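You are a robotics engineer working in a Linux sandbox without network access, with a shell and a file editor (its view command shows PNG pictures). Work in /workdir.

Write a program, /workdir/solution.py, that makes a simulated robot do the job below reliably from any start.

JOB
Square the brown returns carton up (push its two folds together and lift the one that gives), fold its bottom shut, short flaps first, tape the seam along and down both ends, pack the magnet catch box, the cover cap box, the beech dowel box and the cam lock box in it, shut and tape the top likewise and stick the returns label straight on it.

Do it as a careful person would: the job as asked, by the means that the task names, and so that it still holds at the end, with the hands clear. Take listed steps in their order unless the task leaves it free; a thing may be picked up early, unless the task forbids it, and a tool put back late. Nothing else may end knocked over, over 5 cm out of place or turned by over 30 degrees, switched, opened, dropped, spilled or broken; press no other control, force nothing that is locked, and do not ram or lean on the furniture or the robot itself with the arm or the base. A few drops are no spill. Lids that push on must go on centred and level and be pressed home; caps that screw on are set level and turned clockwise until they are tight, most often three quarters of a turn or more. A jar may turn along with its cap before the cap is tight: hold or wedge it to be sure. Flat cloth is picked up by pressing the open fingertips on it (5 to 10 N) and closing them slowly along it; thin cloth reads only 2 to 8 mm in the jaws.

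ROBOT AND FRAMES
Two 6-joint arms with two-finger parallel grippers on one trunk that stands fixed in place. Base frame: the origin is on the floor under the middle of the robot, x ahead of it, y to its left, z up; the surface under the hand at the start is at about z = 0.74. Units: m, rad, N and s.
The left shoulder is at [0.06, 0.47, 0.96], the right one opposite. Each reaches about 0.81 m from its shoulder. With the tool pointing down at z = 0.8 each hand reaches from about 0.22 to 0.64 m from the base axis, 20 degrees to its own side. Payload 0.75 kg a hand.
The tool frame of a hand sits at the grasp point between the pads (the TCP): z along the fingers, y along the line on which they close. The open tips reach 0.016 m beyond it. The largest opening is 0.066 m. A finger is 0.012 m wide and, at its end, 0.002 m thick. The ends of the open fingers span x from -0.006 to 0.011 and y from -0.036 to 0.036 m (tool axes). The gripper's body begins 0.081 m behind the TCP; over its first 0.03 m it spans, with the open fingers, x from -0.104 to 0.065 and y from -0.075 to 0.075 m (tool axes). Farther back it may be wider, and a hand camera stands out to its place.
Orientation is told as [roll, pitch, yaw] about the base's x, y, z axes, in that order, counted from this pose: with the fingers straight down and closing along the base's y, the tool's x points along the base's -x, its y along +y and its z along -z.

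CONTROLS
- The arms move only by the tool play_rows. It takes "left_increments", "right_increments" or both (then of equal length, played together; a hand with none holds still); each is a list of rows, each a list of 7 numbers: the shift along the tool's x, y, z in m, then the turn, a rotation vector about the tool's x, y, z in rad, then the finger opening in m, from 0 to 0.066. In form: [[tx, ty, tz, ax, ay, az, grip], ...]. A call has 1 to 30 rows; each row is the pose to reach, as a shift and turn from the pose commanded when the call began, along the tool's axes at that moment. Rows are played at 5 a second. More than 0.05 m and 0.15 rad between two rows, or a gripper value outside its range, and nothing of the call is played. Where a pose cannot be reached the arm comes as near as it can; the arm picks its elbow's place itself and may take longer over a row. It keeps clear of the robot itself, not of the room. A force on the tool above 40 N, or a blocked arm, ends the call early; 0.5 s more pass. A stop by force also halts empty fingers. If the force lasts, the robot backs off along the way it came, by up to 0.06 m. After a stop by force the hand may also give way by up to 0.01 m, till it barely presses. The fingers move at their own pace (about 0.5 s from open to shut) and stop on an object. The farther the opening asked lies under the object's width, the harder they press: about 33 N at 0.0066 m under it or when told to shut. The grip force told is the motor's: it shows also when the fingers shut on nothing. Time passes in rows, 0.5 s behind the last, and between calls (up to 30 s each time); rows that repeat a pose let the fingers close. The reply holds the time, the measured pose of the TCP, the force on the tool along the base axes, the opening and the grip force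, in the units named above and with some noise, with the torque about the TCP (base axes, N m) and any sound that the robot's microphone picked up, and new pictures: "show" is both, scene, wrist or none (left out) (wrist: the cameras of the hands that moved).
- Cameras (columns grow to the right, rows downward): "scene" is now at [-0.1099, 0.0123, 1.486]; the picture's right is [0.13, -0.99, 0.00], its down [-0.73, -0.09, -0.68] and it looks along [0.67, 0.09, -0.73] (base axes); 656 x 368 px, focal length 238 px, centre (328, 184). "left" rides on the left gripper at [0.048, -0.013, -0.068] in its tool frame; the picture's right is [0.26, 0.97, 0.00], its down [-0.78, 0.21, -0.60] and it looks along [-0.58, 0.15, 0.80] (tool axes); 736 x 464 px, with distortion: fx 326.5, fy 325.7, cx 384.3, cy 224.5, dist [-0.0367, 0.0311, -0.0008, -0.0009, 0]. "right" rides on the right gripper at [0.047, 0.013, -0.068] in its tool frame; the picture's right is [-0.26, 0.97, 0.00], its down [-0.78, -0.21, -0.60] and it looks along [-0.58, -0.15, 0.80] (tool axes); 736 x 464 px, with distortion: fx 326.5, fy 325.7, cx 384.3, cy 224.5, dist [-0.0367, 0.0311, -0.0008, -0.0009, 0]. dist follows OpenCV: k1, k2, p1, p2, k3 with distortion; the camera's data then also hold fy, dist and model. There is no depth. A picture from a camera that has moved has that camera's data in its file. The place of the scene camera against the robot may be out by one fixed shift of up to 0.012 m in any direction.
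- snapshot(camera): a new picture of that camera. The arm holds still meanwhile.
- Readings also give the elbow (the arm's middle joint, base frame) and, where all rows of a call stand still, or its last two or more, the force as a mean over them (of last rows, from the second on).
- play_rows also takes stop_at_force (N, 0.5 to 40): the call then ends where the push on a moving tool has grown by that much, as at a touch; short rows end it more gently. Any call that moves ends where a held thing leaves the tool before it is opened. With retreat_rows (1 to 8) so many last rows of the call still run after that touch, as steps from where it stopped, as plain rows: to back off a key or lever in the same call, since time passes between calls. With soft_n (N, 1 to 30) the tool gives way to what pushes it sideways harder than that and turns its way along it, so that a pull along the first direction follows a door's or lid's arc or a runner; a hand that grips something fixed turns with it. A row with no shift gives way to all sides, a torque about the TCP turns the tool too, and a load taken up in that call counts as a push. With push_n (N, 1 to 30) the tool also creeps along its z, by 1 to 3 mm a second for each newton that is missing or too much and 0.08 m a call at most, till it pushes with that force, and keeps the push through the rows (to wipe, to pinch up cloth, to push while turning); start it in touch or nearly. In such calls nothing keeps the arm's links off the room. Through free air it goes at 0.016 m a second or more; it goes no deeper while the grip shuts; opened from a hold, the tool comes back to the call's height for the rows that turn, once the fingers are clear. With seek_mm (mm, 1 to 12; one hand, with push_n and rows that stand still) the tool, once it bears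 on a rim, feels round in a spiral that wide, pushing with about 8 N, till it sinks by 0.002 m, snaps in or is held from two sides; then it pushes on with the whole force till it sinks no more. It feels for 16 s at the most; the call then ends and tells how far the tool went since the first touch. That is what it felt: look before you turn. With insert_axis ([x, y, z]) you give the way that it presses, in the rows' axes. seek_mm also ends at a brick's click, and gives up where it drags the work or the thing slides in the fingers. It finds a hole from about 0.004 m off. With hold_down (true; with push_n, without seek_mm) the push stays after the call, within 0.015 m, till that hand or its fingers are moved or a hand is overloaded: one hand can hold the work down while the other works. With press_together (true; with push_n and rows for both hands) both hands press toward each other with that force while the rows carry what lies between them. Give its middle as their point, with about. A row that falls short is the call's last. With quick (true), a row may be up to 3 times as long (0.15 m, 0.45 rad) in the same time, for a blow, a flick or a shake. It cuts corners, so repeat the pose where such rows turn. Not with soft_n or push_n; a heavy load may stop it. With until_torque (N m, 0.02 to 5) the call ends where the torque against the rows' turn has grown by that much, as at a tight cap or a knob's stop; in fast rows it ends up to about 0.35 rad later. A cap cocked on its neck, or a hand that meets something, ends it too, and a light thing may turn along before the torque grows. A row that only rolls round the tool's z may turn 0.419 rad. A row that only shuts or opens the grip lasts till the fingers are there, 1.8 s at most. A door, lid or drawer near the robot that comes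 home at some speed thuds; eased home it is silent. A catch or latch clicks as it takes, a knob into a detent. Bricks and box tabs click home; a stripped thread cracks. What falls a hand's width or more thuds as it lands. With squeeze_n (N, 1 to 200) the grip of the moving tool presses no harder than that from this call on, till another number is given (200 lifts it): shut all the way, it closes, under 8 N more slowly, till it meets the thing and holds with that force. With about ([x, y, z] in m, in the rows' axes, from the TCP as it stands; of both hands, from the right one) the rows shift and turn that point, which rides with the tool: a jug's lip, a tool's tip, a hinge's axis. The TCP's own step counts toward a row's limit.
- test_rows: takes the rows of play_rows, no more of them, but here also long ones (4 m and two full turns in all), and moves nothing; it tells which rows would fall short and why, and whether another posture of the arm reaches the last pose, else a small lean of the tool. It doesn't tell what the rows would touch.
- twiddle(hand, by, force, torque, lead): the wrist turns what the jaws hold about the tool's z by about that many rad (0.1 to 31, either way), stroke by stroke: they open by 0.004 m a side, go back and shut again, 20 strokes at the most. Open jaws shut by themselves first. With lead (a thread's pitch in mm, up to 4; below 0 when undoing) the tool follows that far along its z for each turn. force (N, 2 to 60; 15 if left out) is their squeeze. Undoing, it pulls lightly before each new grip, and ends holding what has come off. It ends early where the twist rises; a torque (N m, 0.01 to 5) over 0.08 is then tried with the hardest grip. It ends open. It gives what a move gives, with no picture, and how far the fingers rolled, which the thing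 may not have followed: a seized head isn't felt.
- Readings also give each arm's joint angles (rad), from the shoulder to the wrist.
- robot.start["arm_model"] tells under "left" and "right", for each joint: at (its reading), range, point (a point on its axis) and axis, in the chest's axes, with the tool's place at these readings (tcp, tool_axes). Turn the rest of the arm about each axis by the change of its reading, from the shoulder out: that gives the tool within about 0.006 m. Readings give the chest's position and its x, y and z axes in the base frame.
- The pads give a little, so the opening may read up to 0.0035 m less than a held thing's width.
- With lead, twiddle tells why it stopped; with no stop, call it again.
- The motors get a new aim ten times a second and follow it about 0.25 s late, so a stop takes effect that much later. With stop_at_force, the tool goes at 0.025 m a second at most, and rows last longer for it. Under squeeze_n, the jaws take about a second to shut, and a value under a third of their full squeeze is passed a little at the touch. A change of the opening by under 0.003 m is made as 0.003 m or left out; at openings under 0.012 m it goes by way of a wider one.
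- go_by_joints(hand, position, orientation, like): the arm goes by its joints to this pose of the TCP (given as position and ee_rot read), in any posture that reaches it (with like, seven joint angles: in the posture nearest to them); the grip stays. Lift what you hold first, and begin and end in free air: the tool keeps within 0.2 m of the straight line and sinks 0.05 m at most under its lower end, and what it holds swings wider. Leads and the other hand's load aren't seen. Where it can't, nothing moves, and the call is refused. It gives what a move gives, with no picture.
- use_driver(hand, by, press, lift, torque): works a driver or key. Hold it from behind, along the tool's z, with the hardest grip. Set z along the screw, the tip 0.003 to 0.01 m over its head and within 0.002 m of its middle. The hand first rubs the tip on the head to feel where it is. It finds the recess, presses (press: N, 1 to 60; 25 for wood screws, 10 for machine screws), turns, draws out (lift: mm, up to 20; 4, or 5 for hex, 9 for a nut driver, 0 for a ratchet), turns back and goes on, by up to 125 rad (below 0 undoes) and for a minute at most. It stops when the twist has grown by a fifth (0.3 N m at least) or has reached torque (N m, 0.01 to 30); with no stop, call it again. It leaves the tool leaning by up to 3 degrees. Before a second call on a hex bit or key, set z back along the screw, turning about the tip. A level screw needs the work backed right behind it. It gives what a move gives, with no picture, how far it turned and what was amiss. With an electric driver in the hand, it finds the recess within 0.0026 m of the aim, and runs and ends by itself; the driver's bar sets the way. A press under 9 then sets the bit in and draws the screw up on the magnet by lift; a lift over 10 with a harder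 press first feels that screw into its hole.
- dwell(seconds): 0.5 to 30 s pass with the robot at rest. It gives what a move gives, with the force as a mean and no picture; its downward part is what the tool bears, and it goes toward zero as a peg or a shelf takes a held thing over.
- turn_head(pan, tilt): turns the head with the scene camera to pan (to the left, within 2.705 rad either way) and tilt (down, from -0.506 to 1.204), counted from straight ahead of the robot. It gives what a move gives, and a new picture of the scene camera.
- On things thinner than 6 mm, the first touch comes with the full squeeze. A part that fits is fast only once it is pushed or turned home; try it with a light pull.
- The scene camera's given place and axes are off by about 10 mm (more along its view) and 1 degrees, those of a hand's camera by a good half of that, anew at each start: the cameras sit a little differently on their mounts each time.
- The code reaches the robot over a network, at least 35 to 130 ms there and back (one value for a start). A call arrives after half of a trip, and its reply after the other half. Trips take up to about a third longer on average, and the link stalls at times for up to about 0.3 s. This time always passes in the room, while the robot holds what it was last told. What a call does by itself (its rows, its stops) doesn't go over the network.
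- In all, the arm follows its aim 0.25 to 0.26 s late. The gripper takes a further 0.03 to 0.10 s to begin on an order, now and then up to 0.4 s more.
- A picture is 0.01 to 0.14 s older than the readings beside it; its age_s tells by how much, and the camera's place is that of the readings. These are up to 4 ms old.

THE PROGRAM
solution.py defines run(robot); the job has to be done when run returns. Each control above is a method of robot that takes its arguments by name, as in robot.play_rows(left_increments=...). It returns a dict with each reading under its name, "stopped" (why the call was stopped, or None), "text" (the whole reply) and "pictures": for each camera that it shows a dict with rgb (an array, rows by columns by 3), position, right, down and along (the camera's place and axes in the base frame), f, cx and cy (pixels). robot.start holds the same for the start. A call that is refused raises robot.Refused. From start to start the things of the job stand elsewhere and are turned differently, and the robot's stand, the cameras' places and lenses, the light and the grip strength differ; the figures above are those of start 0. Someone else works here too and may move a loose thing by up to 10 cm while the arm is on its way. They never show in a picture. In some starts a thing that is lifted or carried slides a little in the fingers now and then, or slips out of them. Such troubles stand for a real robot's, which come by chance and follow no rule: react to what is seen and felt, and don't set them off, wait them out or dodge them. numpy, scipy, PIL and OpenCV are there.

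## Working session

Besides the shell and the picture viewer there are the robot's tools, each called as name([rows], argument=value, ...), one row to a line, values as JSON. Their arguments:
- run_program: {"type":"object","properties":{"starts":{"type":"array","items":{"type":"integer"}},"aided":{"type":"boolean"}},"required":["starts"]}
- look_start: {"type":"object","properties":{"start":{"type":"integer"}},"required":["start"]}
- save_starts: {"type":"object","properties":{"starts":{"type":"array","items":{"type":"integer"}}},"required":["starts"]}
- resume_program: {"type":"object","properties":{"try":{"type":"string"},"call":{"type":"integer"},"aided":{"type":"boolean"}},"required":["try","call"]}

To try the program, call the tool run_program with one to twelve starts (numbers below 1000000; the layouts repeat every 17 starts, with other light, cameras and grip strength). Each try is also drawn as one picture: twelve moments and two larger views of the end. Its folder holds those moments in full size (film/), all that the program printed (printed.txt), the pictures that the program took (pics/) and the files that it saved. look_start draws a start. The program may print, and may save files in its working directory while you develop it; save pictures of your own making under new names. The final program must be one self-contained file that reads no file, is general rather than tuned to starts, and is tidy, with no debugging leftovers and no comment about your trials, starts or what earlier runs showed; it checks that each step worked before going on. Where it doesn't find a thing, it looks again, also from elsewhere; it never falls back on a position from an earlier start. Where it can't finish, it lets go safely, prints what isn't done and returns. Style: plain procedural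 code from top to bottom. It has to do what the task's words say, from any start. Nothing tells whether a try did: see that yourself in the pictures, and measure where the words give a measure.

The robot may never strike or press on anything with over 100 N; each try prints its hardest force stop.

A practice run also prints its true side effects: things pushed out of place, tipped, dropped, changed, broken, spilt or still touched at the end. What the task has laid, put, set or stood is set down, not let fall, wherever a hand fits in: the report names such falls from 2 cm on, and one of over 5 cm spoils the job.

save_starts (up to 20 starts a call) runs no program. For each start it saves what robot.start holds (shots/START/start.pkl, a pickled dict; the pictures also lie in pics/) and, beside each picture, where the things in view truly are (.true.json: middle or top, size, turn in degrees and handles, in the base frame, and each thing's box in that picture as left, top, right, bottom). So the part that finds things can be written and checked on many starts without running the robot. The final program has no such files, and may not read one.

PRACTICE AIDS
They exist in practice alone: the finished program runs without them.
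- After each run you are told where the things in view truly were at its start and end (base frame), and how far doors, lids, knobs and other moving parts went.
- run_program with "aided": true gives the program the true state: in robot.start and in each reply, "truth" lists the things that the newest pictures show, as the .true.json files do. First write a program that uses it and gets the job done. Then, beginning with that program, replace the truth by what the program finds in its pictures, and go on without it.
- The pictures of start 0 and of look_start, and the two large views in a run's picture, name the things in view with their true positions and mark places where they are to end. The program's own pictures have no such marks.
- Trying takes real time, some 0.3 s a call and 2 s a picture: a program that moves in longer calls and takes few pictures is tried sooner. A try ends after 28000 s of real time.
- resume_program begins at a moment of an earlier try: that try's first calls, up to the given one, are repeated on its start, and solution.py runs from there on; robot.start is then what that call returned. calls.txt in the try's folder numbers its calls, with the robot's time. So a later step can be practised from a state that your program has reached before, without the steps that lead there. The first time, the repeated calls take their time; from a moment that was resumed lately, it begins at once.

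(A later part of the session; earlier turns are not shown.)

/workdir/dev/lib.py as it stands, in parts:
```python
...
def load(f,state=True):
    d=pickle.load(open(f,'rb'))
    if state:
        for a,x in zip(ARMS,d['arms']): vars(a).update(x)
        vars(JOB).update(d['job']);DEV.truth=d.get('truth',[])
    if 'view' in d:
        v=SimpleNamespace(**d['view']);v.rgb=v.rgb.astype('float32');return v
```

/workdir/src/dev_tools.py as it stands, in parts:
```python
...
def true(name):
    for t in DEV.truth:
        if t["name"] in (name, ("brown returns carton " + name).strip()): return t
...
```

```bash
cd /workdir; cat src/a_core.py
```

```text
"""Squares up, packs, tapes and labels the returns carton with two arms.

Poses are 4 x 4 matrices in the base frame; lengths are in metres and angles in degrees, joint angles in radians.
"""
import math
from types import SimpleNamespace

import cv2
import numpy as np
from scipy.ndimage import map_coordinates
from scipy.spatial.transform import Rotation

X, Y, Z = np.eye(3)
TABLE = 0.74


class Trouble(Exception):
    """A step could not be done."""


# ---------------------------------------------------------------- geometry

def vec(*values):
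    return np.array(values, float)


def unit(v):
    return np.asarray(v, float) / np.linalg.norm(v)


def pose(position, axes=np.eye(3)):
    T = np.eye(4)
    T[:3, :3], T[:3, 3] = axes, position
    return T


def shift(x=0.0, y=0.0, z=0.0):
    return pose((x, y, z))


def spin(axis, degrees):
    return pose((0, 0, 0), cv2.Rodrigues(unit(axis) * math.radians(degrees))[0])


def nudge(twist):
    """The pose of a shift and a rotation vector, given as six numbers."""
    return pose(twist[:3], cv2.Rodrigues(np.array(twist[3:6], float))[0])


def twist_of(T):
    return np.r_[T[:3, 3], Rotation.from_matrix(T[:3, :3]).as_rotvec()]


def inverse(T):
    return pose(-T[:3, :3].T @ T[:3, 3], T[:3, :3].T)


def put(T, points):
    return np.asarray(points, float) @ T[:3, :3].T + T[:3, 3]


def blend(A, B, part):
    return A @ nudge(twist_of(inverse(A) @ B) * part)


def on_table(x, y, yaw):
    return shift(x, y, TABLE) @ spin(Z, yaw)


def yaw_of(T):
    return math.degrees(math.atan2(T[1, 0], T[0, 0]))


def wrap(degrees, period=360.0):
    return (degrees + period / 2) % period - period / 2


def solve(misfit, sizes, tolerance, rounds=1):
    """The unknowns, of about these sizes, that make the misfits least, and the weights of that finding.

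    Misfits well over the tolerance count little.
    """
    x = np.zeros(len(sizes))
    for _ in range(rounds):
        here = misfit(x * sizes)
        slope = np.column_stack([(misfit((x + step) * sizes) - here) / 1e-3 for step in 1e-3 * np.eye(len(x))])
        change = np.zeros(len(x))
        for ease in (4, 2, 1, 1, 1, 1):
            trust = 1 / (1 + ((here + slope @ change) / (ease * tolerance)) ** 2)
            weights = slope.T @ (slope * trust[:, None]) + np.eye(len(x))
            change = -np.linalg.solve(weights, slope.T @ (trust * here) + x)
        x += change
    return x * sizes, weights / np.outer(sizes, sizes)


# ---------------------------------------------------------------- the arms

UPPER_ARM = vec(0.0595, 0.0, 0.3)
FOREARM, HAND, TIP = 0.3, 0.2, 0.016
OPEN = 0.066
JOINT_LOW = vec(-3.054, -1.815, 0.035, -3.054, -1.832, -3.054)
JOINT_HIGH = vec(3.054, 1.221, 3.106, 3.054, 2.199, 3.054)
STIFFNESS = vec(160.0, 120.0, 230.0, 100.0, 100.0, 20.0)
DOWN = spin(Y, 180)


def new_arm(name, side):
    return SimpleNamespace(name=name, side=side, shoulder=vec(0.06, 0.47 * side, 0.96), error=np.zeros(15),
                           grip=OPEN, push=np.zeros(3), load=(0.0, np.zeros(3)), drag=np.zeros(6), trim=np.zeros(6))


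LEFT, RIGHT = new_arm("left", 1), new_arm("right", -1)
ARMS = (LEFT, RIGHT)
JOB = SimpleNamespace(robot=None)


def chain(arm, q):
    """A point on each joint's axis, the axes, and the tool's pose as the motors would read it at joint angles q."""
    R, p = np.eye(3), arm.shoulder
    points, axes = [], []
    for joint, link in enumerate((0 * Z, UPPER_ARM, FOREARM * Z, 0 * Z, 0 * Z, HAND * Z)):
        axis = Y if joint in (1, 2, 4) else -arm.side * Z
        points.append(p)
        axes.append(R @ axis)
        R = R @ cv2.Rodrigues(axis * q[joint])[0]
        p = p + R @ link
    return np.array(points), np.array(axes), pose(p, R)


def tool_at(arm, q, error=None):
    """Where the tool truly is at readings q. The error holds six joint offsets, a shoulder shift and a camera twist."""
    error = arm.error if error is None else error
    return pose(error[6:9]) @ chain(arm, q + error[:6])[2]


def postures(arm, T):
    """The readings, for both ways of bending the wrist, at which the tool truly has pose T."""
    wrist = T[:3, 3] - HAND * T[:3, 2] - arm.shoulder - arm.error[6:9]
    upper, crook = np.linalg.norm(UPPER_ARM), math.atan2(UPPER_ARM[0], UPPER_ARM[2])
    cosine = (wrist @ wrist - upper ** 2 - FOREARM ** 2) / (2 * upper * FOREARM)
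    if abs(cosine) > 1:
        return []
    waist, bend = math.atan2(wrist[1], wrist[0]), math.acos(cosine)
    lean = (math.atan2(math.hypot(wrist[0], wrist[1]), wrist[2])
            - math.atan2(FOREARM * math.sin(bend), upper + FOREARM * math.cos(bend)))
    M = (cv2.Rodrigues(Z * waist)[0] @ cv2.Rodrigues(Y * (lean + bend))[0]).T @ T[:3, :3]
    found = []
    for way in (1, -1):
        roll, twirl = math.atan2(way * M[1, 2], way * M[0, 2]), math.atan2(way * M[2, 1], -way * M[2, 0])
        pitch = way * math.acos(np.clip(M[2, 2], -1, 1))
        found.append(vec(-arm.side * waist, lean - crook, bend + crook, -arm.side * roll, pitch, -arm.side * twirl)
                     - arm.error[:6])
    return found


def leeway(q):
    """How far the joints are from their limits and the elbow from being stretched."""
    return min(np.min(q - JOINT_LOW), np.min(JOINT_HIGH - q), q[2] - 0.35)


def posture_near(arm, T, near):
    found = postures(arm, T)
    return min(found, key=lambda q: np.abs(q - near).sum()) if found else None


def best_posture(arm, poses):
    """The leeway and the first posture of the best way to pass through the poses without flipping the wrist."""
    best = (-math.inf, None)
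    for first in postures(arm, poses[0]):
        q, room = first, leeway(first)
        for T in poses[1:]:
            following = posture_near(arm, T, q)
            if following is None or np.abs(following - q).max() > 2.0:
                room = -math.inf
                break
            q, room = following, min(room, leeway(following))
        if min(room, 0.3) > min(best[0], 0.3):
            best = (room, first)
    return best


def lag(arm, q):
    """By how much the command has to lead readings q against gravity, joint friction and the wanted push."""
    points, axes, T = chain(arm, q)
    shoulder, elbow, wrist = points[0], points[2], points[3]
    masses = ((1, 0.8, 0.2 * shoulder + 0.8 * elbow), (2, 0.8, 0.4 * elbow + 0.6 * wrist),
              (4, 0.75, wrist + 0.07 * T[:3, 2]), (5, 0.1, put(T, (-0.08, 0, -0.125))))

    def torque(force, point):
        return np.sum(axes * np.cross(point - points, force), axis=1)

    weight = sum(torque(-9.8 * mass * Z, point)[1] for _, mass, point in masses)
    sag = vec(0, -0.0035 - 0.00275 * weight, -0.0055, 0, 0, 0)
    friction = vec(0.0035, 0.0075 + 0.00155 * abs(weight), 0.0095, 0.006, 0.006, 0.006)
    effort = torque(arm.push, T[:3, 3]) + torque(9.8 * arm.load[0] * Z, put(T, arm.load[1]))
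    return sag + 0.9 * friction * arm.drag + effort / STIFFNESS + arm.trim


def take(reply):
    """Notes the readings of a reply."""
    for arm in ARMS:
        arm.q = np.delete(np.array(reply[arm.name + "_joint angles"], float), 2)
        arm.pose = tool_at(arm, arm.q)
        arm.force = np.array(reply[arm.name + "_force"], float)
        arm.torque = np.array(reply[arm.name + "_torque"], float)  #D
        arm.width = reply[arm.name + "_gripper_width"]
    return reply


def rest_where_it_is(arm):
    arm.trim, arm.drag, arm.push = np.zeros(6), np.zeros(6), np.zeros(3)
    arm.aim, arm.goal, arm.sent = arm.q, arm.pose, chain(arm, arm.q + lag(arm, arm.q))[2]


def commands_for(arm, poses, push):
    """The commanded poses that bring the tool through the poses, while its push changes evenly to the given one."""
    commands, first_push = [], arm.push
    for count, T in enumerate(poses, 1):
        q = posture_near(arm, T, arm.aim)
        if q is None or leeway(q) < 0 or np.abs(q - arm.aim).max() > 1.0:
            raise Trouble(f"the {arm.name} arm cannot reach {T[:3, 3].round(3)}")
        arm.drag = np.clip(arm.drag + (q - arm.aim) / 0.0015, -1, 1)
        arm.trim = arm.trim * np.exp(-np.abs(q - arm.aim).max() / 0.3)
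        arm.push = first_push + (push - first_push) * count / len(poses)
        arm.aim, arm.goal = q, T
        commands.append(chain(arm, q + lag(arm, q))[2])
    return commands


def send(arms, tracks, **options):
    """Plays one list of commanded poses for each arm, with rows put in where a step is too long."""
    rows, last = [], [arm.sent for arm in arms]
    for row in zip(*tracks):
        steps = [twist_of(inverse(A) @ B) for A, B in zip(last, row)]
        parts = max(int(max(np.linalg.norm(s[:3]) / 0.048, np.linalg.norm(s[3:]) / 0.145)) + 1 for s in steps)
        rows += [[blend(A, B, k / parts) for A, B in zip(last, row)] for k in range(1, parts + 1)]
        last = row
    for first in range(0, len(rows), 30):
        batch = rows[first:first + 30]
        increments = {arm.name + "_increments": [[*map(float, twist_of(inverse(arm.sent) @ row[k])), float(arm.grip)]
                                                 for row in batch] for k, arm in enumerate(arms)}
        reply = take(JOB.robot.play_rows(**increments, **options))
        for arm, T in zip(arms, batch[-1]):
            arm.sent = T
        trace(arms, reply)  #D
        if reply["stopped"]:
            for arm in arms:
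                rest_where_it_is(arm)
            raise Trouble(reply["stopped"])


def glide(*legs, speed=0.12, **options):
    """Moves the arms together. Each leg is (arm, poses) or (arm, poses, push), with equally many poses."""
    arms = [leg[0] for leg in legs]
    tracks, last = [[] for _ in legs], [arm.goal for arm in arms]
    for row in zip(*(leg[1] for leg in legs)):
        steps = [twist_of(inverse(A) @ B) for A, B in zip(last, row)]
        length = max(max(np.linalg.norm(s[:3]), 0.2 * np.linalg.norm(s[3:])) for s in steps)
        parts = max(1, math.ceil(length / (0.2 * speed) - 0.01))
        for track, A, B in zip(tracks, last, row):
            track += [blend(A, B, k / parts) for k in range(1, parts + 1)]
        last = row
    pushes = [leg[2] if len(leg) > 2 else leg[0].push for leg in legs]
    send(arms, [commands_for(*each) for each in zip(arms, tracks, pushes)], **options)


def move(arm, *poses, speed=0.12, push=None, **options):
    glide((arm, poses, arm.push if push is None else push), speed=speed, **options)


def set_grip(arm, opening, **options):
    arm.grip = opening
    send([arm], [[arm.sent]], **options)


def miss(arm):
    """From the tool's goal to where it is."""
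    return arm.pose[:3, 3] - arm.goal[:3, 3]


def settle(*arms, within=0.001):
    """Trims the commands of arms in free air until their tools are at their goals."""
    for _ in range(3):
        off = [arm for arm in arms if np.linalg.norm(miss(arm)) > within or np.abs(arm.aim - arm.q).max() > 0.012]
        if not off:
            return
        for arm in off:
            wanting = arm.aim - arm.q
            arm.drag = np.where(np.abs(wanting) > 0.0012, np.sign(wanting), arm.drag)
            arm.trim = arm.trim + np.where(np.abs(wanting) > 0.0012, 0.6 * wanting, 0)
        glide(*((arm, [arm.goal]) for arm in off))


def swing(arm, T, posture=None):
    """Goes to a pose in free air by the joints, which may flip the wrist."""
    q = best_posture(arm, [T])[1] if posture is None else posture
    if q is None or leeway(q) < 0:
        raise Trouble(f"the {arm.name} arm cannot reach {T[:3, 3].round(3)}")
    arm.drag, arm.trim, arm.push = np.clip((q - arm.q) / 0.01, -1, 1), np.zeros(6), np.zeros(3)
    command = chain(arm, q + lag(arm, q))[2]
    angles = Rotation.from_matrix(command[:3, :3] @ DOWN[:3, :3].T).as_euler("xyz")
    reply = take(JOB.robot.go_by_joints(hand=arm.name, position=command[:3, 3].tolist(), orientation=angles.tolist(),
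                                        like=np.insert(q, 2, 0.0).tolist()))
    arm.aim, arm.goal, arm.sent = q, T, command
    trace([arm], reply)  #D
    if reply["stopped"]:
        rest_where_it_is(arm)
        raise Trouble(f"the {arm.name} arm was stopped on its way")


def fingers(tips, heading, lean, roll=0.0):
    """The pose with the fingertips at a place, leaning from straight down toward a heading.

    With no roll the fingers are side by side and the small camera is under them.
    """
    return pose(tips) @ spin(Z, heading) @ spin(Y, -lean) @ DOWN @ spin(Z, roll) @ shift(z=-TIP)


def parked(arm):
    return fingers((0.27, 0.42 * arm.side, 1.06), -20 * arm.side, 20)


def park(*arms):
    for arm in arms:
        swing(arm, parked(arm))
```

```bash
cd /workdir; cat src/b_see.py; cat src/dev_tools.py
```

```text
# ---------------------------------------------------------------- pictures

def camera_pose(picture):
    left, _, right = np.linalg.svd(np.column_stack([picture["right"], picture["down"], picture["along"]]))
    return pose(picture["position"], left @ right)


def view_of(picture, camera):
    lens = np.array([[picture["f"], 0, picture["cx"]], [0, picture.get("fy", picture["f"]), picture["cy"]], [0, 0, 1.0]])
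    return SimpleNamespace(rgb=np.asarray(picture["rgb"], np.float32), camera=camera, lens=lens,
                           distortion=np.array(picture.get("dist", np.zeros(5)), float))


def eye_in_tool(arm, error=None):
    return arm.mount @ nudge((arm.error if error is None else error)[9:])


def look(arm=None):
    """A new picture of the arm's hand camera, or of the scene camera."""
    name = arm.name if arm else "scene"
    picture = JOB.robot.snapshot(camera=name)["pictures"][name]
    if arm is None:
        view = view_of(picture, camera_pose(picture) @ JOB.head_error)
    else:
        read = postures_as_read(arm, camera_pose(picture) @ inverse(arm.mount))
        view = view_of(picture, tool_at(arm, read) @ eye_in_tool(arm))
        view.q = read
    keep(view, name)  #D
    return view


def postures_as_read(arm, T):
    """The readings at which the motors tell pose T."""
    return posture_near(arm, pose(arm.error[6:9]) @ T, arm.q - arm.error[:6]) + arm.error[:6]


def project(view, points, camera=None):
    seen = put(inverse(view.camera if camera is None else camera), points)
    x, y = (seen[..., k] / np.maximum(seen[..., 2], 0.01) for k in (0, 1))
    k1, k2, p1, p2 = view.distortion[:4]
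    r = np.minimum(x * x + y * y, 4.0)
    bulge = 1 + k1 * r + k2 * r * r
    flat = np.stack([x * bulge + 2 * p1 * x * y + p2 * (r + 2 * x * x), y * bulge + p1 * (r + 2 * y * y) + 2 * p2 * x * y], -1)
    return flat * np.diag(view.lens)[:2] + view.lens[:2, 2]


def sample(image, pixels):
    """The image's values at the pixels, not a number outside it."""
    return map_coordinates(image, [pixels[..., 1], pixels[..., 0]], order=1, cval=np.nan)


def from_above(view, image, centre, half, height, step):
    """The image as seen from above on a level plane: rows run along x and columns along y. Also gives the places."""
    along = [centre[k] + np.arange(-half[k], half[k] + step / 2, step) for k in (0, 1)]
    places = np.stack([*np.meshgrid(*along, indexing="ij"), np.full((len(along[0]), len(along[1])), height)], -1)
    return sample(image, project(view, places)).astype(np.float32), places


def aiming(arm, eye, target, heading):
    """The tool's pose at which its camera looks from the eye at the target, with the picture's top toward a heading."""
    along = unit(np.subtract(target, eye))
    right = unit(np.cross(along, spin(Z, heading)[:3, 0]))
    return pose(eye, np.column_stack([right, np.cross(along, right), along])) @ inverse(eye_in_tool(arm))


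def warmth(view):
    """Red less blue: high on card, negative on the blue table, near zero on the grey robot."""
    smooth = cv2.GaussianBlur(view.rgb, (0, 0), 0.7)
    return smooth[..., 0] - smooth[..., 2]


def hue(view):
    """The same as a ratio, which shade does not change: about 1 on card and 0 on the table."""
    smooth = cv2.GaussianBlur(view.rgb, (0, 0), 0.7)
    ratio = np.log((smooth[..., 0] + 12) / (smooth[..., 2] + 12))
    blue = ratio[(ratio < -0.12) & (smooth[..., 2] > 50)]
    return (ratio - (np.median(blue) if blue.size > 500 else -0.35)) / 0.95


def outline(segments, spacing):
    """Points along the segments, and a point a little farther on for each."""
    points, ahead = [], []
    for start, end in np.asarray(segments, float):
        run = np.linspace(start, end, max(2, int(np.linalg.norm(end - start) / spacing)))
        points.append(run)
        ahead.append(run + 0.001 * unit(end - start))
    return np.concatenate(points), np.concatenate(ahead)


def normals_at(pixels, pixels_ahead):
    """Outward normals of an outline that runs anticlockwise as the camera sees it."""
    tangent = pixels_ahead - pixels
    tangent /= np.linalg.norm(tangent, axis=1, keepdims=True) + 1e-9
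    return np.column_stack([-tangent[:, 1], tangent[:, 0]])


# ---------------------------------------------------------------- the flat carton, and calibration on it

# The flat carton's frame lies under the middle of its lower long wall, with x along the folds and y to the left.
FLAT_MIDDLE = vec(0.0, -0.075, 0.012)
FLAT_EDGES = [((-0.1265, -0.050, 0.014), (-0.1265, -0.250, 0.014)), ((0.1265, -0.250, 0.014), (0.1265, -0.050, 0.014)),
              ((-0.1253, 0.100, 0.0077), (-0.1253, -0.040, 0.0126)), ((0.1253, -0.040, 0.0126), (0.1253, 0.100, 0.0077)),
              ((0.120, 0.1025, 0.0076), (0.055, 0.1025, 0.0076)), ((-0.055, 0.1025, 0.0076), (-0.120, 0.1025, 0.0076)),
              ((-0.120, -0.2524, 0.013), (-0.055, -0.2524, 0.013)), ((0.055, -0.2524, 0.013), (0.120, -0.2524, 0.013))]


def spot_flat_carton(view):
    """The flat carton's pose to a few millimetres, or None."""
    step = 0.004
    tone, places = from_above(view, hue(view), (0.44, -0.08), (0.34, 0.46), TABLE + 0.01, step)
    vote = np.nan_to_num((tone > 0.7) * 1.0 - (tone < 0.25)).astype(np.float32)
    grid = np.stack(np.meshgrid(*[np.arange(-60, 61) * step] * 2, indexing="ij"), -1)
    best = (0.0, None)
    for yaw in range(-60, 61, 2):
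        beyond = np.max(np.abs(grid @ spin(Z, yaw)[:2, :2]) - (0.126, 0.178), axis=-1)
        inner, rim = (beyond < 0) & (beyond > -0.03), (beyond > 0) & (beyond < 0.012)
        kernel = 0.3 * (beyond < 0) / np.sum(beyond < 0) + 0.3 * inner / inner.sum() - 0.4 * rim / rim.sum()
        score = cv2.filter2D(vote, -1, kernel.astype(np.float32), borderType=cv2.BORDER_CONSTANT)
        if score.max() > best[0]:
            x, y, _ = places[np.unravel_index(score.argmax(), score.shape)]
            best = (score.max(), on_table(x, y, yaw) @ shift(y=-FLAT_MIDDLE[1]))
    log("flat score", round(float(best[0]), 2))  #D
    return best[1] if best[0] > 0.6 else None


def card_edges(view, pixels, normals, reach, gap):
    """For each pixel the nearest way along its normal to where lit card ends and, within the gap, the table begins."""
    ways = np.arange(-reach - 3, reach + gap, 0.5)
    rays = pixels[:, None] + normals[:, None] * ways[:, None]
    warm, tone = sample(view.warmth, rays), sample(view.hue, rays)
    inside, count = 6, len(ways) - 6 - int(2 * gap)
    level = 0.45 * warm[:, :count]
    here, beyond = warm[:, inside:inside + count], warm[:, inside + 1:inside + 1 + count]
    table = np.lib.stride_tricks.sliding_window_view(tone < 0.25, int(2 * gap), axis=1).any(-1)[:, inside:inside + count]
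    crossing = (here > level) & (beyond <= level) & (tone[:, :count] > 0.7) & (level > 12) & table
    with np.errstate(divide="ignore", invalid="ignore"):
        found = np.where(crossing, ways[inside:inside + count] + 0.5 * (here - level) / (here - beyond), np.inf)
    return found[np.arange(len(found)), np.abs(found).argmin(axis=1)]


def sight_flat_carton(view, flat, reach):
    """Fits the flat carton's outline. Gives the camera's pose in the carton's frame and its weights, or None."""
    view.warmth, view.hue = warmth(view), hue(view)
    points, ahead = outline(FLAT_EDGES, 0.005)
    camera = inverse(flat) @ view.camera
    gap = max(4.0, 0.012 * view.lens[0, 0] / np.linalg.norm(camera[:3, 3] - FLAT_MIDDLE))
    for search in (reach, reach, reach / 2, reach / 4, 5, 3, 3):
        pixels = project(view, points, camera)
        normals = normals_at(pixels, project(view, ahead, camera))
        ways = card_edges(view, pixels, normals, search, gap)
        good = np.isfinite(ways)
        if good.sum() < 50:
            return None

        def misfit(twist):
            moved = project(view, points[good], camera @ nudge(twist)) - pixels[good]
            return np.sum(moved * normals[good], axis=1) - ways[good]

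        change, weights = solve(misfit, np.repeat((0.03, 0.15), 3), search / 7)
        left_over = np.median(np.abs(misfit(change)))
        camera = camera @ nudge(change)
    log("   sight", good.sum(), left_over.round(2))  #D
    if left_over > 0.5:
        return None
    spread = np.linalg.inv(weights) * 0.6 ** 2 + np.diag(np.repeat((0.0004, 0.0008), 3) ** 2)
    return camera, np.linalg.cholesky(np.linalg.inv(spread)).T


# Ahead, to the arm's own side, above the table, and the heading of the picture's top.
CALIBRATION_EYES = [(-0.10, 0.16, 0.30, 150), (0.04, 0.22, 0.27, 90), (0.10, 0.10, 0.30, 30), (-0.02, 0.04, 0.36, -20),
                    (-0.14, 0.00, 0.27, -100), (-0.08, 0.14, 0.36, -150), (-0.16, 0.02, 0.28, 170),
                    (0.00, 0.10, 0.28, 110), (-0.06, 0.26, 0.26, -60), (-0.12, 0.20, 0.33, 40)]
ERROR_SIZES = np.r_[np.radians([0.6, 0.3, 0.3, 1.5, 2.0, 1.5]), [0.003] * 3, [0.006] * 3, np.radians([0.5] * 3)]


def fit_errors(sights, head_sight, head, flat):
    """Sets both arms' errors and the scene camera's from the sights. Gives the carton's pose and each sight's misfit."""
    def unpack(x):
        return {"left": x[:15], "right": x[15:30]}, nudge(x[30:36]), flat @ shift(x[36], x[37]) @ nudge((0, 0, 0, 0, 0, x[38]))

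    def misfits(x):
        errors, head_error, carton = unpack(x)
        cameras = [tool_at(arm, q, errors[arm.name]) @ eye_in_tool(arm, errors[arm.name]) for arm, q, _ in sights]
        seen = [sight for _, _, sight in sights] + [head_sight]
        return np.array([weights @ twist_of(inverse(carton @ found) @ camera)
                         for camera, (found, weights) in zip(cameras + [head @ head_error], seen)])

    sizes = np.r_[ERROR_SIZES, ERROR_SIZES, [0.01] * 3, [0.015] * 3, 0.1, 0.1, 0.5]
    x = solve(lambda x: misfits(x).ravel(), sizes, 15.0, rounds=3)[0]
    errors, JOB.head_error, carton = unpack(x)
    for arm in ARMS:
        arm.error = errors[arm.name]
        arm.pose, arm.goal = tool_at(arm, arm.q), tool_at(arm, arm.aim)
    return carton, np.linalg.norm(misfits(x), axis=1)[:-1]


def find_flat_carton():
    """Looks with the scene camera. Gives the view, the carton's pose and the sight of it."""
    for _ in range(3):
        view = look()
        flat = spot_flat_carton(view)
        sight = None if flat is None else sight_flat_carton(view, flat, 8)
        if sight:
            return view, flat, sight
        JOB.robot.dwell(seconds=1.0)
    raise Trouble("the flat carton is not to be seen")


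def calibrate():
    """Finds the arms' and cameras' errors from views of the flat carton, and with them the carton's pose."""
    for _ in range(3):
        JOB.head_error = np.eye(4)
        before, flat, head_sight = find_flat_carton()
        middle, sights = put(flat, FLAT_MIDDLE), []
        for arm in ARMS:
            for ahead, aside, up, heading in CALIBRATION_EYES:
                eye = middle + vec(ahead, aside * arm.side, up)
                for _ in range(4):
                    room, posture = best_posture(arm, [aiming(arm, eye, middle, heading * arm.side)])
                    if room > 0.15:
                        swing(arm, tool_at(arm, posture), posture)
                        view = look(arm)
                        sight = sight_flat_carton(view, flat, 44)
                        sights += [(arm, view.q, sight)] if sight else []
                        break
                    eye[:2] += 0.05 * unit(arm.shoulder[:2] - eye[:2])
            park(arm)
        after = sight_flat_carton(look(), flat, 8)
        if not after or np.linalg.norm(put(inverse(after[0]), FLAT_MIDDLE) - put(inverse(head_sight[0]), FLAT_MIDDLE)) > 0.006:
            continue
        carton, misfit = fit_errors(sights, head_sight, before.camera, flat)
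        log("misfit", misfit.round(1))  #D
        sights = [sight for sight, size in zip(sights, misfit) if size < 8]
        if all(sum(sight[0] is arm for sight in sights) >= 5 for arm in ARMS):
            JOB.flat = fit_errors(sights, head_sight, before.camera, flat)[0] if len(sights) < len(misfit) else carton
            return
    raise Trouble("the cameras could not be calibrated on the flat carton")


def begin(robot):
    JOB.robot, JOB.head_error = robot, np.eye(4)
    take(robot.start)
    for arm in ARMS:
        rest_where_it_is(arm)
        arm.mount = inverse(arm.pose) @ camera_pose(robot.start["pictures"][arm.name])
    take(robot.turn_head(pan=0.0, tilt=0.95))
    park(LEFT, RIGHT)


# ---------------------------------------------------------------- development only
import pickle, time, base64, zlib, traceback
DEV = SimpleNamespace(calls=0, truth=[], n=0, log=None, tag="", clock=0.0, quiet=False, rows=[], names=[])
def log(*a):
    if DEV.log is None: DEV.log = open("log.txt", "w")
    print(*a, file=DEV.log, flush=True)
class Counted:
    def __init__(s, robot): s._r = robot
    def __getattr__(s, name):
        a = getattr(s._r, name)
        if name in ("start", "Refused"): return a
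        def call(**kw):
            DEV.calls += 1
            r = a(**kw)
            if isinstance(r, dict):
                if r.get("truth") and name == "snapshot": DEV.truth = r["truth"]
                DEV.clock = r.get("clock", DEV.clock)
            return r
        return call
def fmt(v, k=1, d=1): return "[" + " ".join("%.*f" % (d, x * k) for x in v) + "]"
def trace(arms, reply):
    extra = [l for l in reply["text"].split("\n") if l and not l.startswith(("left", "right", "clock", "chest", "head", "stops so", "truth", "pictures"))]
    for arm in arms:
        e = twist_of(pose(-arm.goal[:3, 3]) @ arm.pose @ inverse(pose((0, 0, 0), arm.goal[:3, :3])))
        log("    %d %s p%s e%s r%s f%s w%.1f q%s" % (DEV.calls, arm.name[0], fmt(put(arm.pose, TIP * Z), 1, 3), fmt(e[:3], 1000), fmt(np.degrees(e[3:])), fmt(arm.force, 1, 0), arm.width * 1000, fmt(arm.q, 1, 1)))
        c = postures_as_read(arm, arm.sent) if postures(arm, pose(arm.error[6:9]) @ arm.sent) else arm.q
        DEV.rows.append((DEV.calls, arm.name, arm.q, arm.aim, c, arm.force, arm.torque, arm.drag.copy(), arm.push.copy(), arm.load))
    if extra or reply["stopped"]: log("    !!", reply["stopped"], "|".join(extra)[:700])
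def angles(tr):
    K, phi, flaps = true_carton()
    where = "" if K is None else "K%s x%s z%s" % (fmt(K[:3, 3], 1, 3), fmt(K[:3, 0], 1, 2), fmt(K[:3, 2], 1, 2))
    return "%s phi=%.1f " % (where, phi) + " ".join("%s=%.0f" % kv for kv in sorted(flaps.items()) if abs(kv[1]) > 1.5)
def keep(view, name):
    DEV.n += 1
    file = "v%03d%s_%s" % (DEV.n, name[0], DEV.tag)
    with open(file + ".pkl", "wb") as f:
        v = dict(vars(view)); v["rgb"] = view.rgb.astype(np.uint8)
        pickle.dump({"view": v, "pic": v, "truth": DEV.truth, "arms": [dict(vars(a)) for a in ARMS], "job": {k: x for k, x in vars(JOB).items() if k != "robot"}}, f)
    log(" ", file, "t=%.0f" % DEV.clock, angles(DEV.truth) if name == "scene" else "")
def peek(tag, arm=None):
    old, DEV.tag = DEV.tag, tag
    v = look(arm); DEV.tag = old
    return v
def true(name):
    for t in DEV.truth:
        if t["name"] in (name, ("brown returns carton " + name).strip()): return t
def true_carton():
    """Tube frame (x to the left wall, y to the back wall, z to the top), wall angle, flap angles."""
    w = true("left wall") or true("right wall")
    phi = w["now"] if w else (180 - true("back wall")["now"] if true("back wall") else 90)
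    s = vec(-math.cos(math.radians(phi)), math.sin(math.radians(phi)), 0); n = vec(s[1], -s[0], 0)
    mid = {"front": (-0.075 * s, -Y, 0.0505), "back": (0.075 * s, Y, 0.0505), "left": (0.105 * X, n, 0.047), "right": (-0.105 * X, -n, 0.047)}
    A, B, flaps = [], [], {}
    for k, (c, out, h) in mid.items():
        t = true("" if k == "front" else k + " wall")
        if t and "centre" in t: A.append(c + 0.002 * out); B.append(t["centre"])
        for e, sg in (("top", 1), ("bottom", -1)):
            t = true("%s %s flap" % (k, e))
            if t:
                p = c + 0.002 * out + sg * h * Z; f = math.radians(t["now"]); flaps[k[0] + e[0]] = t["now"]
                A += [p, p + 0.038 * (sg * math.cos(f) * Z - math.sin(f) * out)]; B += [t["pivot"], t["centre"]]
    if len(A) < 4: return None, phi, flaps
    A, B = np.array(A), np.array(B, float)
    u, _, vt = np.linalg.svd((B - B.mean(0)).T @ (A - A.mean(0))); R = u @ np.diag([1, 1, np.linalg.det(u @ vt)]) @ vt
    return pose(B.mean(0) - R @ A.mean(0), R), phi, flaps
def true_flat():
    K, phi, _ = true_carton()
    c = put(K, 0.075 * vec(math.cos(math.radians(phi)), -math.sin(math.radians(phi)), 0))
    return on_table(c[0], c[1], yaw_of(K) - 90)
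def checkpoint(name):
    DEV.tag = name
    log("==", name, "call", DEV.calls, "t=%.0f" % DEV.clock, "real %.0f" % (time.time() - DEV.t0))
    with open("ck_%s.pkl" % name, "wb") as f:
        pickle.dump({"name": name, "calls": DEV.calls, "arms": [dict(vars(a)) for a in ARMS], "job": {k: v for k, v in vars(JOB).items() if k != "robot"}}, f)
def dev_run(robot, steps):
    DEV.t0 = time.time()
    robot = Counted(robot)
    names = [s.__name__ for s in steps]
    if RESUME:
        ck = pickle.loads(zlib.decompress(base64.b64decode(RESUME)))
        for a, d in zip(ARMS, ck["arms"]): vars(a).update(d)
        vars(JOB).update(ck["job"]); JOB.robot = robot; DEV.calls = ck["calls"]
        steps = steps[names.index(FIRST or ck["name"]):]
    else:
        begin(robot)
    try:
        for s in steps:
            checkpoint(s.__name__)
            s()
            if s.__name__ == LAST: break
        checkpoint("end")
    except Exception:
        log(traceback.format_exc()); print(traceback.format_exc()[-600:])
    with open("rows.pkl", "wb") as f: pickle.dump(DEV.rows, f)
```

```bash
cd /workdir; cat dev/x2.py dev/x3.py dev/build.py dev/lib.py dev/mont.py dev/lg; ls runs; ls start0/pics; cat dev/lay.py
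```

```text
def span(phi): return math.sqrt(0.21**2 + 0.15**2 + 2 * 0.21 * 0.15 * math.cos(math.radians(phi)))
def gam(phi): f = math.radians(phi); return math.degrees(math.atan2(0.15 * math.sin(f), 0.21 + 0.15 * math.cos(f)))
def cor(p, heading, lean): return fingers(p, heading, lean) @ shift(0.006, 0, 0)
def opened():
    F = JOB.flat; d = F[:3, 1]
    lp = lambda a, z, lean=25: F @ fingers((0, a, z), -90, lean)
    rp = lambda a, z, lean=30: F @ fingers((-0.0, a, z), 90, lean)
    RIGHT.grip = 0.015
    swing(LEFT, lp(0.125, 0.10)); swing(RIGHT, rp(-0.275, 0.10))
    glide((LEFT, [lp(0.118, 0.03), lp(0.116, 0.002)]), (RIGHT, [rp(-0.27, 0.03), rp(-0.268, 0.006)]), speed=0.06)
    glide((LEFT, [lp(0.110, 0.002)]), (RIGHT, [rp(-0.260, 0.006)]), speed=0.02)
    glide((LEFT, [lp(0.110, 0.002)] * 6, -18 * d), (RIGHT, [rp(-0.260, 0.006)] * 6, 18 * d), speed=0.02)
    glide((LEFT, [lp(0.110, 0.002)]), (RIGHT, [rp(-0.258, 0.036)]), speed=0.02); peek("up")
def hold(phi, slope, mid_a, mid_z, ll, rl):
    h = span(phi) / 2 * vec(0, math.cos(math.radians(slope)), -math.sin(math.radians(slope))); m = vec(0, mid_a, mid_z)
    return JOB.flat @ cor(m + h, -90, ll), JOB.flat @ cor(m - h, 90, rl)
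def both(keys, f, n=4, speed=0.05):
    P = [hold(*k) for k in np.linspace(keys[0], keys[1], n + 1)[1:]]
    d = unit(P[-1][0][:3, 3] - P[-1][1][:3, 3])
    glide((LEFT, [p[0] for p in P], -f * d), (RIGHT, [p[1] for p in P], f * d), speed=speed)
def over():
    K = [(14, 6, -0.073, 0.024, 25, 30), (40, 10, -0.075, 0.08, 35, 40), (70, 0, -0.075, 0.14, 50, 50), (100, 0, -0.075, 0.17, 55, 55), (125, 0, -0.075, 0.18, 65, 55), (145, 0, -0.075, 0.18, 80, 55)]
    for k0, k1, f in zip(K, K[1:], (6, 4, 4, 4, 4)):
        both((k0, k1), f); peek("phi%d" % k1[0])
    peek("p", LEFT); peek("p", RIGHT)
    take(JOB.robot.dwell(seconds=3))
    last = K[-1]
    for phi in (125, 110, 100, 90):
        k = (phi, 0, -0.075, 0.21 * math.sin(math.radians(gam(phi))) + 0.015, 55, 55)
        both((last, k), 2); last = k; peek("back%d" % phi)
    k = (90, gam(90), -0.075, 0.082, 35, 35); both((last, k), 2); peek("laid")
    d = JOB.flat[:3, 1]
    glide((LEFT, [LEFT.goal], 0 * d), (RIGHT, [shift(*(-0.08 * d + 0.01 * Z)) @ RIGHT.goal], 0 * d), speed=0.03); peek("free")
    take(JOB.robot.dwell(seconds=10)); peek("later")
def run(robot): dev_run(robot, [calibrate, opened, over])
def now():
    w = true("left wall") or true("right wall")
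    return w["now"] if w else 180 - true("back wall")["now"]
def edge(p, heading, lean, roll, w):
    """p: where the leading upper corner is in plan, with the lowest corner at p's height."""
    s, c = math.sin(math.radians(lean)), math.cos(math.radians(lean))
    half = 0.006 if roll == 0 else w / 2 + 0.002
    return fingers(np.array(p) + half * s * Z - half * c * spin(Z, heading)[:3, 0], heading, lean, roll)
def sq():
    F0 = F = JOB.flat; w0 = None; DEV.quiet = True
    for n, (ll, lr, lw, rl, rr, rw, rz) in enumerate(TRIALS):
        peek("off"); w = true_flat(); w0 = w if w0 is None else w0
        F = w @ inverse(w0) @ F0; d = F[:3, 1]; first = now()
        if np.linalg.norm(F[:3, 3] - F0[:3, 3]) > 0.02 or abs(yaw_of(F) - yaw_of(F0)) > 6: log('TRIAL drifted'); return
        lp = lambda a, z: F @ edge((0, a, z), -90, ll, lr, lw)
        rp = lambda a, z: F @ edge((-0.015, a, z + rz), 90, rl, rr, rw)
        RIGHT.grip = rw; LEFT.grip = lw
        swing(LEFT, lp(0.12, 0.08)); swing(RIGHT, rp(-0.27, 0.08))
        glide((LEFT, [lp(0.113, 0.03), lp(0.111, 0)]), (RIGHT, [rp(-0.265, 0.03), rp(-0.261, 0)]), speed=0.06)
        glide((LEFT, [lp(0.105, 0)], -3 * Z), (RIGHT, [rp(-0.255, 0)], -3 * Z * (rz == 0)), speed=0.02)
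        glide((LEFT, [lp(0.105, 0)] * 4, -4 * Z - 10 * d), (RIGHT, [rp(-0.255, 0)] * 4, -3 * Z * (rz == 0) + 10 * d))
        glide((LEFT, [lp(0.105, 0)] * 3), (RIGHT, [rp(-0.255, 0.011)] * 3, 10 * d), speed=0.03)
        res = []
        for f in (10, 14, 19, 26):
            if f > 10: glide((LEFT, [LEFT.goal] * 3, -5 * Z - f * d), (RIGHT, [RIGHT.goal] * 3, f * d))
            peek("f%d" % f); res.append(now())
            if now() > 3.5: break
        log("TRIAL", (ll, lr, lw, rl, rr, rw, rz), first, res, fmt(miss(LEFT), 1000), fmt(miss(RIGHT), 1000))
        glide((LEFT, [lp(0.105, 0)] * 2, 0 * d), (RIGHT, [rp(-0.255, 0.002)] * 2, 0 * d), speed=0.04)
        glide((LEFT, [lp(0.12, 0.01), lp(0.12, 0.08)]), (RIGHT, [rp(-0.27, 0.01), rp(-0.27, 0.08)]))
TRIALS = [(25, 0, OPEN, 30, 0, 0.015, 0), (28, 0, OPEN, 30, 0, 0.015, 0), (22, 0, OPEN, 30, 0, 0.015, 0), (25, 0, OPEN, 30, 0, 0.015, 0.003), (25, 0, OPEN, 25, 0, 0.015, 0.003),
          (25, 0, OPEN, 25, 0, 0.015, 0), (30, -90, 0, 30, 0, 0.015, 0), (30, -90, 0, 30, 0, 0.015, 0.003), (25, 0, OPEN, 28, 90, 0.016, 0), (36, -90, 0, 30, 0, 0.015, 0.002)]
def run(robot): dev_run(robot, [calibrate, sq])
"""build.py exp.py [-r ck.pkl] [-f first] [-l last]: dev build;  build.py --final: the clean program"""
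import argparse,glob,pickle,base64,zlib,re
a=argparse.ArgumentParser();a.add_argument('exp',nargs='?');a.add_argument('-r');a.add_argument('-f');a.add_argument('-l');a.add_argument('--final',action='store_true');a.add_argument('-o',default='/workdir/solution.py')
a=a.parse_args()
parts=[f for f in sorted(glob.glob('/workdir/src/?_*.py'))]
s=''.join(open(f).read() for f in parts)
if a.final:
    s=''.join(l for l in s.splitlines(True) if not l.rstrip().endswith('#D'))
    s=re.sub(r'\n{4,}','\n\n\n',s).rstrip()+'\n'
else:
    ck=''
    if a.r:
        b=open(a.r,'rb').read();ck=base64.b64encode(zlib.compress(b)).decode();print('resume',a.r.split('/')[-2],'call',pickle.loads(b)['calls'])
    s+=open('/workdir/src/dev_tools.py').read()+'RESUME, FIRST, LAST = %r, %r, %r\n'%(ck,a.f,a.l)
    s+=open(a.exp).read() if a.exp else 'def run(robot): dev_run(robot, [s for s, _ in STEPS])\n'
compile(s,'solution.py','exec');open(a.o,'w').write(s)
"""exec this to get the program's functions offline"""
import glob,pickle,sys
exec(''.join(open(f).read() for f in sorted(glob.glob('/workdir/src/?_*.py')))+open('/workdir/src/dev_tools.py').read())
DEV.log=sys.stdout
def load(f,state=True):
    d=pickle.load(open(f,'rb'))
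    if state:
        for a,x in zip(ARMS,d['arms']): vars(a).update(x)
        vars(JOB).update(d['job']);DEV.truth=d.get('truth',[])
    if 'view' in d:
        v=SimpleNamespace(**d['view']);v.rgb=v.rgb.astype('float32');return v
import sys,pickle,numpy as np,cv2
from PIL import Image
def load(f):
    if f.endswith('.pkl'): return pickle.load(open(f,'rb'))['pic']['rgb']
    return np.array(Image.open(f).convert('RGB'))
def mont(files,cols=2,scale=1.0,out='dev/v.png',flip=False,crop=None):
    ims=[]
    for f in files:
        im=load(f).copy()
        if crop and im.shape[1]==656: im=im[crop[1]:crop[3],crop[0]:crop[2]]
        if flip and im.shape[1]==736: im=im[::-1,::-1].copy()
        im=cv2.resize(im,None,fx=scale,fy=scale,interpolation=cv2.INTER_AREA if scale<1 else cv2.INTER_CUBIC)
        cv2.putText(im,f.split('/')[-1][:-4],(4,16),0,0.5,(255,255,0),1,cv2.LINE_AA)
        ims.append(im)
    H=max(i.shape[0] for i in ims);W=max(i.shape[1] for i in ims)
    ims=[np.pad(i,((0,H-i.shape[0]),(0,W-i.shape[1]),(0,0))) for i in ims]
    while len(ims)%cols: ims.append(np.zeros_like(ims[0]))
    Image.fromarray(np.vstack([np.hstack(ims[i:i+cols]) for i in range(0,len(ims),cols)])).save(out)
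if __name__=='__main__':
    import argparse
    a=argparse.ArgumentParser();a.add_argument('files',nargs='+');a.add_argument('-c',type=int,default=2);a.add_argument('-s',type=float,default=1.0);a.add_argument('-o',default='dev/v.png');a.add_argument('-f',action='store_true');a.add_argument('-k',type=int,nargs=4)
    a=a.parse_args();mont(a.files,a.c,a.s,a.o,a.f,a.k)
#!/bin/bash
# lg run [from-step] [width]
sed -n "/^== ${2:-.}/,\$p" /workdir/runs/$1*/log.txt | cut -c1-${3:-150}
002_start1
003_start0
004_start0
005_start0
006_start0
007_start0
008_start0
008_start3
009_start0
010_start3
010_start8
011_start3
012_start3
013_start3
014_start3
015_start3
016_start3
017_start3
018_start3
000_left.json
000_left.png
000_right.json
000_right.png
000_scene.json
000_scene.png
import json,glob,pickle,numpy as np,cv2
from PIL import Image
def T(s):
    out={}
    for f in glob.glob(f'/workdir/shots/{s}/pics/*.true.json'):
        for t in json.load(open(f))['things']: out[t['name']]=t
    return out
def carton(t):
    w=t['brown returns carton left wall'];ax=-np.array(w['axis']);yaw=np.degrees(np.arctan2(ax[1],ax[0]))
    c=np.array(w['centre'][:2])-0.03*np.array([-ax[1],ax[0]])
    return c,yaw
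if __name__=='__main__':
  ims=[]
  for s in range(17):
    t=T(s);im=np.full((190,360,3),255,'uint8')
    px=lambda p:(int(180-p[1]*280),int(190-(p[0]-0.1)*280))
    def rect(c,yaw,x0,x1,y0,y1,col):
        a=np.radians(yaw);R=np.array([[np.cos(a),-np.sin(a)],[np.sin(a),np.cos(a)]])
        cv2.polylines(im,[np.array([px(c[:2]+R@np.array(p)) for p in ((x0,y0),(x1,y0),(x1,y1),(x0,y1))])],True,col,1)
    c,yaw=carton(t);rect(c,yaw,-.1265,.1265,-.255,.105,(160,90,20));rect(c,yaw,-.05,.05,-.105,.105,(160,90,20))
    row=[s,c.round(3),round(yaw)]
    for n,v in t.items():
        if n.startswith('brown') or 'size' not in v:continue
        z=v['size'];rect(np.array(v['centre']),v['yaw'],-z[0]/2,z[0]/2,-z[1]/2,z[1]/2,(0,0,200))
        if n in('returns board','returns label','red tape gun'):row+=[n.split()[-1],v['centre'][:2],round(v['yaw'])]
    cv2.line(im,px((.195,1)),px((.195,-1)),(0,0,0));cv2.line(im,px((.1,0)),px((.8,0)),(200,200,200));cv2.putText(im,str(s),(2,14),0,.5,(0,0,0));im[0]=0;im[:,0]=0
    ims.append(im);print(*row)
  ims+=[ims[0]*0]*3
  Image.fromarray(np.vstack([np.hstack(ims[i:i+4]) for i in range(0,20,4)])).save('dev/v.png')
```

View /workdir/start0/pics/000_scene.png

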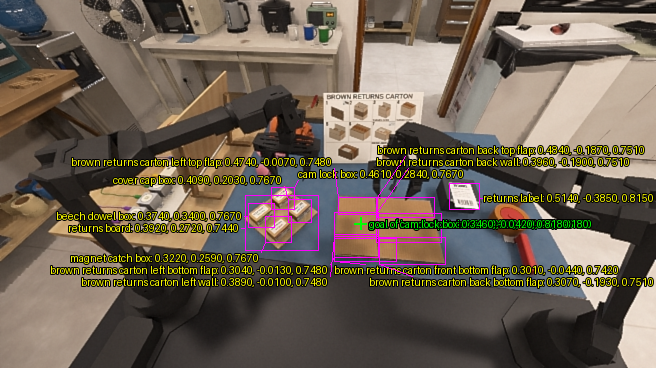

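```bash
cd /workdir; python3 dev/lay.py; python3 - <<'E'
import json
d=json.load(open('/workdir/shots/0/pics/000_scene.true.json'))
for t in d['things']: print(json.dumps(t)[:420])
print([k for k in d])
E
```

```text
0 [ 0.39 -0.04] 2 label [0.514, -0.385] -90 board [0.392, 0.272] -33
1 [0.459 0.054] 8 label [0.517, -0.276] -77 board [0.393, 0.341] -98
2 [ 0.43  -0.004] 2 label [0.551, -0.317] -78 board [0.416, 0.253] -71
3 [0.41  0.005] 0 label [0.514, -0.335] -90 board [0.381, 0.289] 159
4 [ 0.455 -0.047] -1 label [0.532, -0.366] -99 board [0.455, 0.219] 26
5 [ 0.365 -0.015] 27 label [0.501, -0.325] -75 board [0.355, 0.354] 179
6 [ 0.405 -0.039] 28 label [0.611, -0.362] -82 board [0.54, 0.229] -87
7 [0.41  0.055] 0 label [0.514, -0.285] -90 board [0.508, 0.292] -83
8 [ 0.401 -0.129] -6 label [0.527, -0.41] -103 board [0.369, 0.17] -44
9 [ 0.469 -0.05 ] -16 label [0.606, -0.375] -96 board [0.424, 0.214] 90
10 [0.464 0.055] 13 label [0.476, -0.316] -104 board [0.4, 0.329] -13
11 [ 0.397 -0.028] -2 label [0.497, -0.375] -77 board [0.354, 0.226] 71
12 [0.435 0.002] -7 label [0.484, -0.359] -89 board [0.384, 0.299] 118
13 [ 0.429 -0.068] 6 label [0.573, -0.428] -80 board [0.423, 0.198] -180
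14 [ 0.44  -0.074] -19 label [0.558, -0.411] -84 board [0.487, 0.184] -4
15 [0.41  0.105] 0 label [0.514, -0.235] -90 board [0.404, 0.391] 164
16 [ 0.422 -0.034] 1 label [0.56, -0.361] -80 board [0.422, 0.272] -174
{"name": "brown returns carton", "centre": [0.39, -0.04, 0.742], "size": [0.21, 0.101, 0.004], "yaw": -88.0, "tilt": 0, "foot_top_z": [0.74, 0.743]}
{"name": "magnet catch box", "centre": [0.322, 0.259, 0.767], "size": [0.072, 0.048, 0.036], "yaw": -33.0, "tilt": 0, "foot_top_z": [0.749, 0.785], "box": [265, 216, 291, 242]}
{"name": "brown returns carton inside", "top": [0.346, -0.042, 0.818], "size": [0.198, 0.138], "yaw": -88.0}
{"name": "cover cap box", "centre": [0.409, 0.203, 0.767], "size": [0.072, 0.048, 0.036], "yaw": -33.0, "tilt": 0, "foot_top_z": [0.749, 0.785], "box": [288, 199, 311, 222]}
{"name": "beech dowel box", "centre": [0.374, 0.34, 0.767], "size": [0.072, 0.048, 0.036], "yaw": -33.0, "tilt": 0, "foot_top_z": [0.749, 0.785], "box": [248, 203, 274, 227]}
{"name": "cam lock box", "centre": [0.461, 0.284, 0.767], "size": [0.072, 0.048, 0.036], "yaw": -33.0, "tilt": 0, "foot_top_z": [0.749, 0.785], "box": [271, 187, 294, 209]}
{"name": "returns label", "centre": [0.514, -0.385, 0.815], "size": [0.076, 0.114, 0.0], "yaw": -90.0, "tilt": 0, "foot_top_z": [0.814, 0.816], "box": [449, 183, 479, 209]}
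{"name": "brown returns carton front bottom flap", "centre": [0.301, -0.044, 0.742], "handles": [[0.27, -0.011, 0.742]], "moves": "turns", "axis": [-0.04, 1.0, 0.0], "pivot": [0.34, -0.042, 0.742], "now": 0.0, "shut_open": [90.0, 0.0], "box": [334, 238, 396, 261]}
{"name": "brown returns carton left bottom flap", "centre": [0.304, -0.013, 0.748], "handles": [[0.275, -0.038, 0.749]], "moves": "turns", "axis": [0.04, -1.0, 0.03], "pivot": [0.342, -0.012, 0.748], "now": 0.0, "shut_open": [90.0, 0.0], "box": [334, 234, 378, 257]}
{"name": "brown returns carton back bottom flap", "centre": [0.307, -0.193, 0.751], "handles": [[0.278, -0.228, 0.751]], "moves": "turns", "axis": [0.04, -1.0, 0.0], "pivot": [0.345, -0.192, 0.751], "now": 0.0, "shut_open": [90.0, 0.0], "box": [379, 237, 445, 264]}
{"name": "brown returns carton left wall", "centre": [0.389, -0.01, 0.748], "moves": "turns", "axis": [-1.0, -0.04, 0.0], "pivot": [0.392, -0.085, 0.749], "now": 2.0, "shut_open": [90.0, 0.0], "box": [334, 212, 378, 236]}
{"name": "brown returns carton back wall", "centre": [0.396, -0.19, 0.751], "moves": "turns", "axis": [-1.0, -0.04, 0.0], "pivot": [0.399, -0.295, 0.749], "now": 178.0, "shut_open": [90.0, 0.0], "box": [376, 213, 441, 242]}
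{"name": "brown returns carton front top flap", "centre": [0.479, -0.037, 0.742], "handles": [[0.509, -0.036, 0.742]], "moves": "turns", "axis": [0.04, -1.0, 0.0], "pivot": [0.441, -0.038, 0.742], "now": 0.0, "shut_open": [90.0, 0.0]}
{"name": "brown returns carton left top flap", "centre": [0.474, -0.007, 0.748], "handles": [[0.504, -0.006, 0.748]], "moves": "turns", "axis": [-0.04, 1.0, -0.03], "pivot": [0.436, -0.009, 0.748], "now": 0.0, "shut_open": [90.0, 0.0], "box": [338, 197, 376, 214]}
{"name": "brown returns carton back top flap", "centre": [0.484, -0.187, 0.751], "handles": [[0.514, -0.186, 0.751]], "moves": "turns", "axis": [-0.04, 1.0, 0.0], "pivot": [0.446, -0.188, 0.751], "now": 0.0, "shut_open": [90.0, 0.0], "box": [377, 197, 434, 217]}
{"name": "returns board", "centre": [0.392, 0.272, 0.744], "size": [0.2, 0.19, 0.009], "yaw": -33.0, "tilt": 0, "foot_top_z": [0.74, 0.749], "box": [245, 195, 318, 250]}
['time_s', 'things']
```

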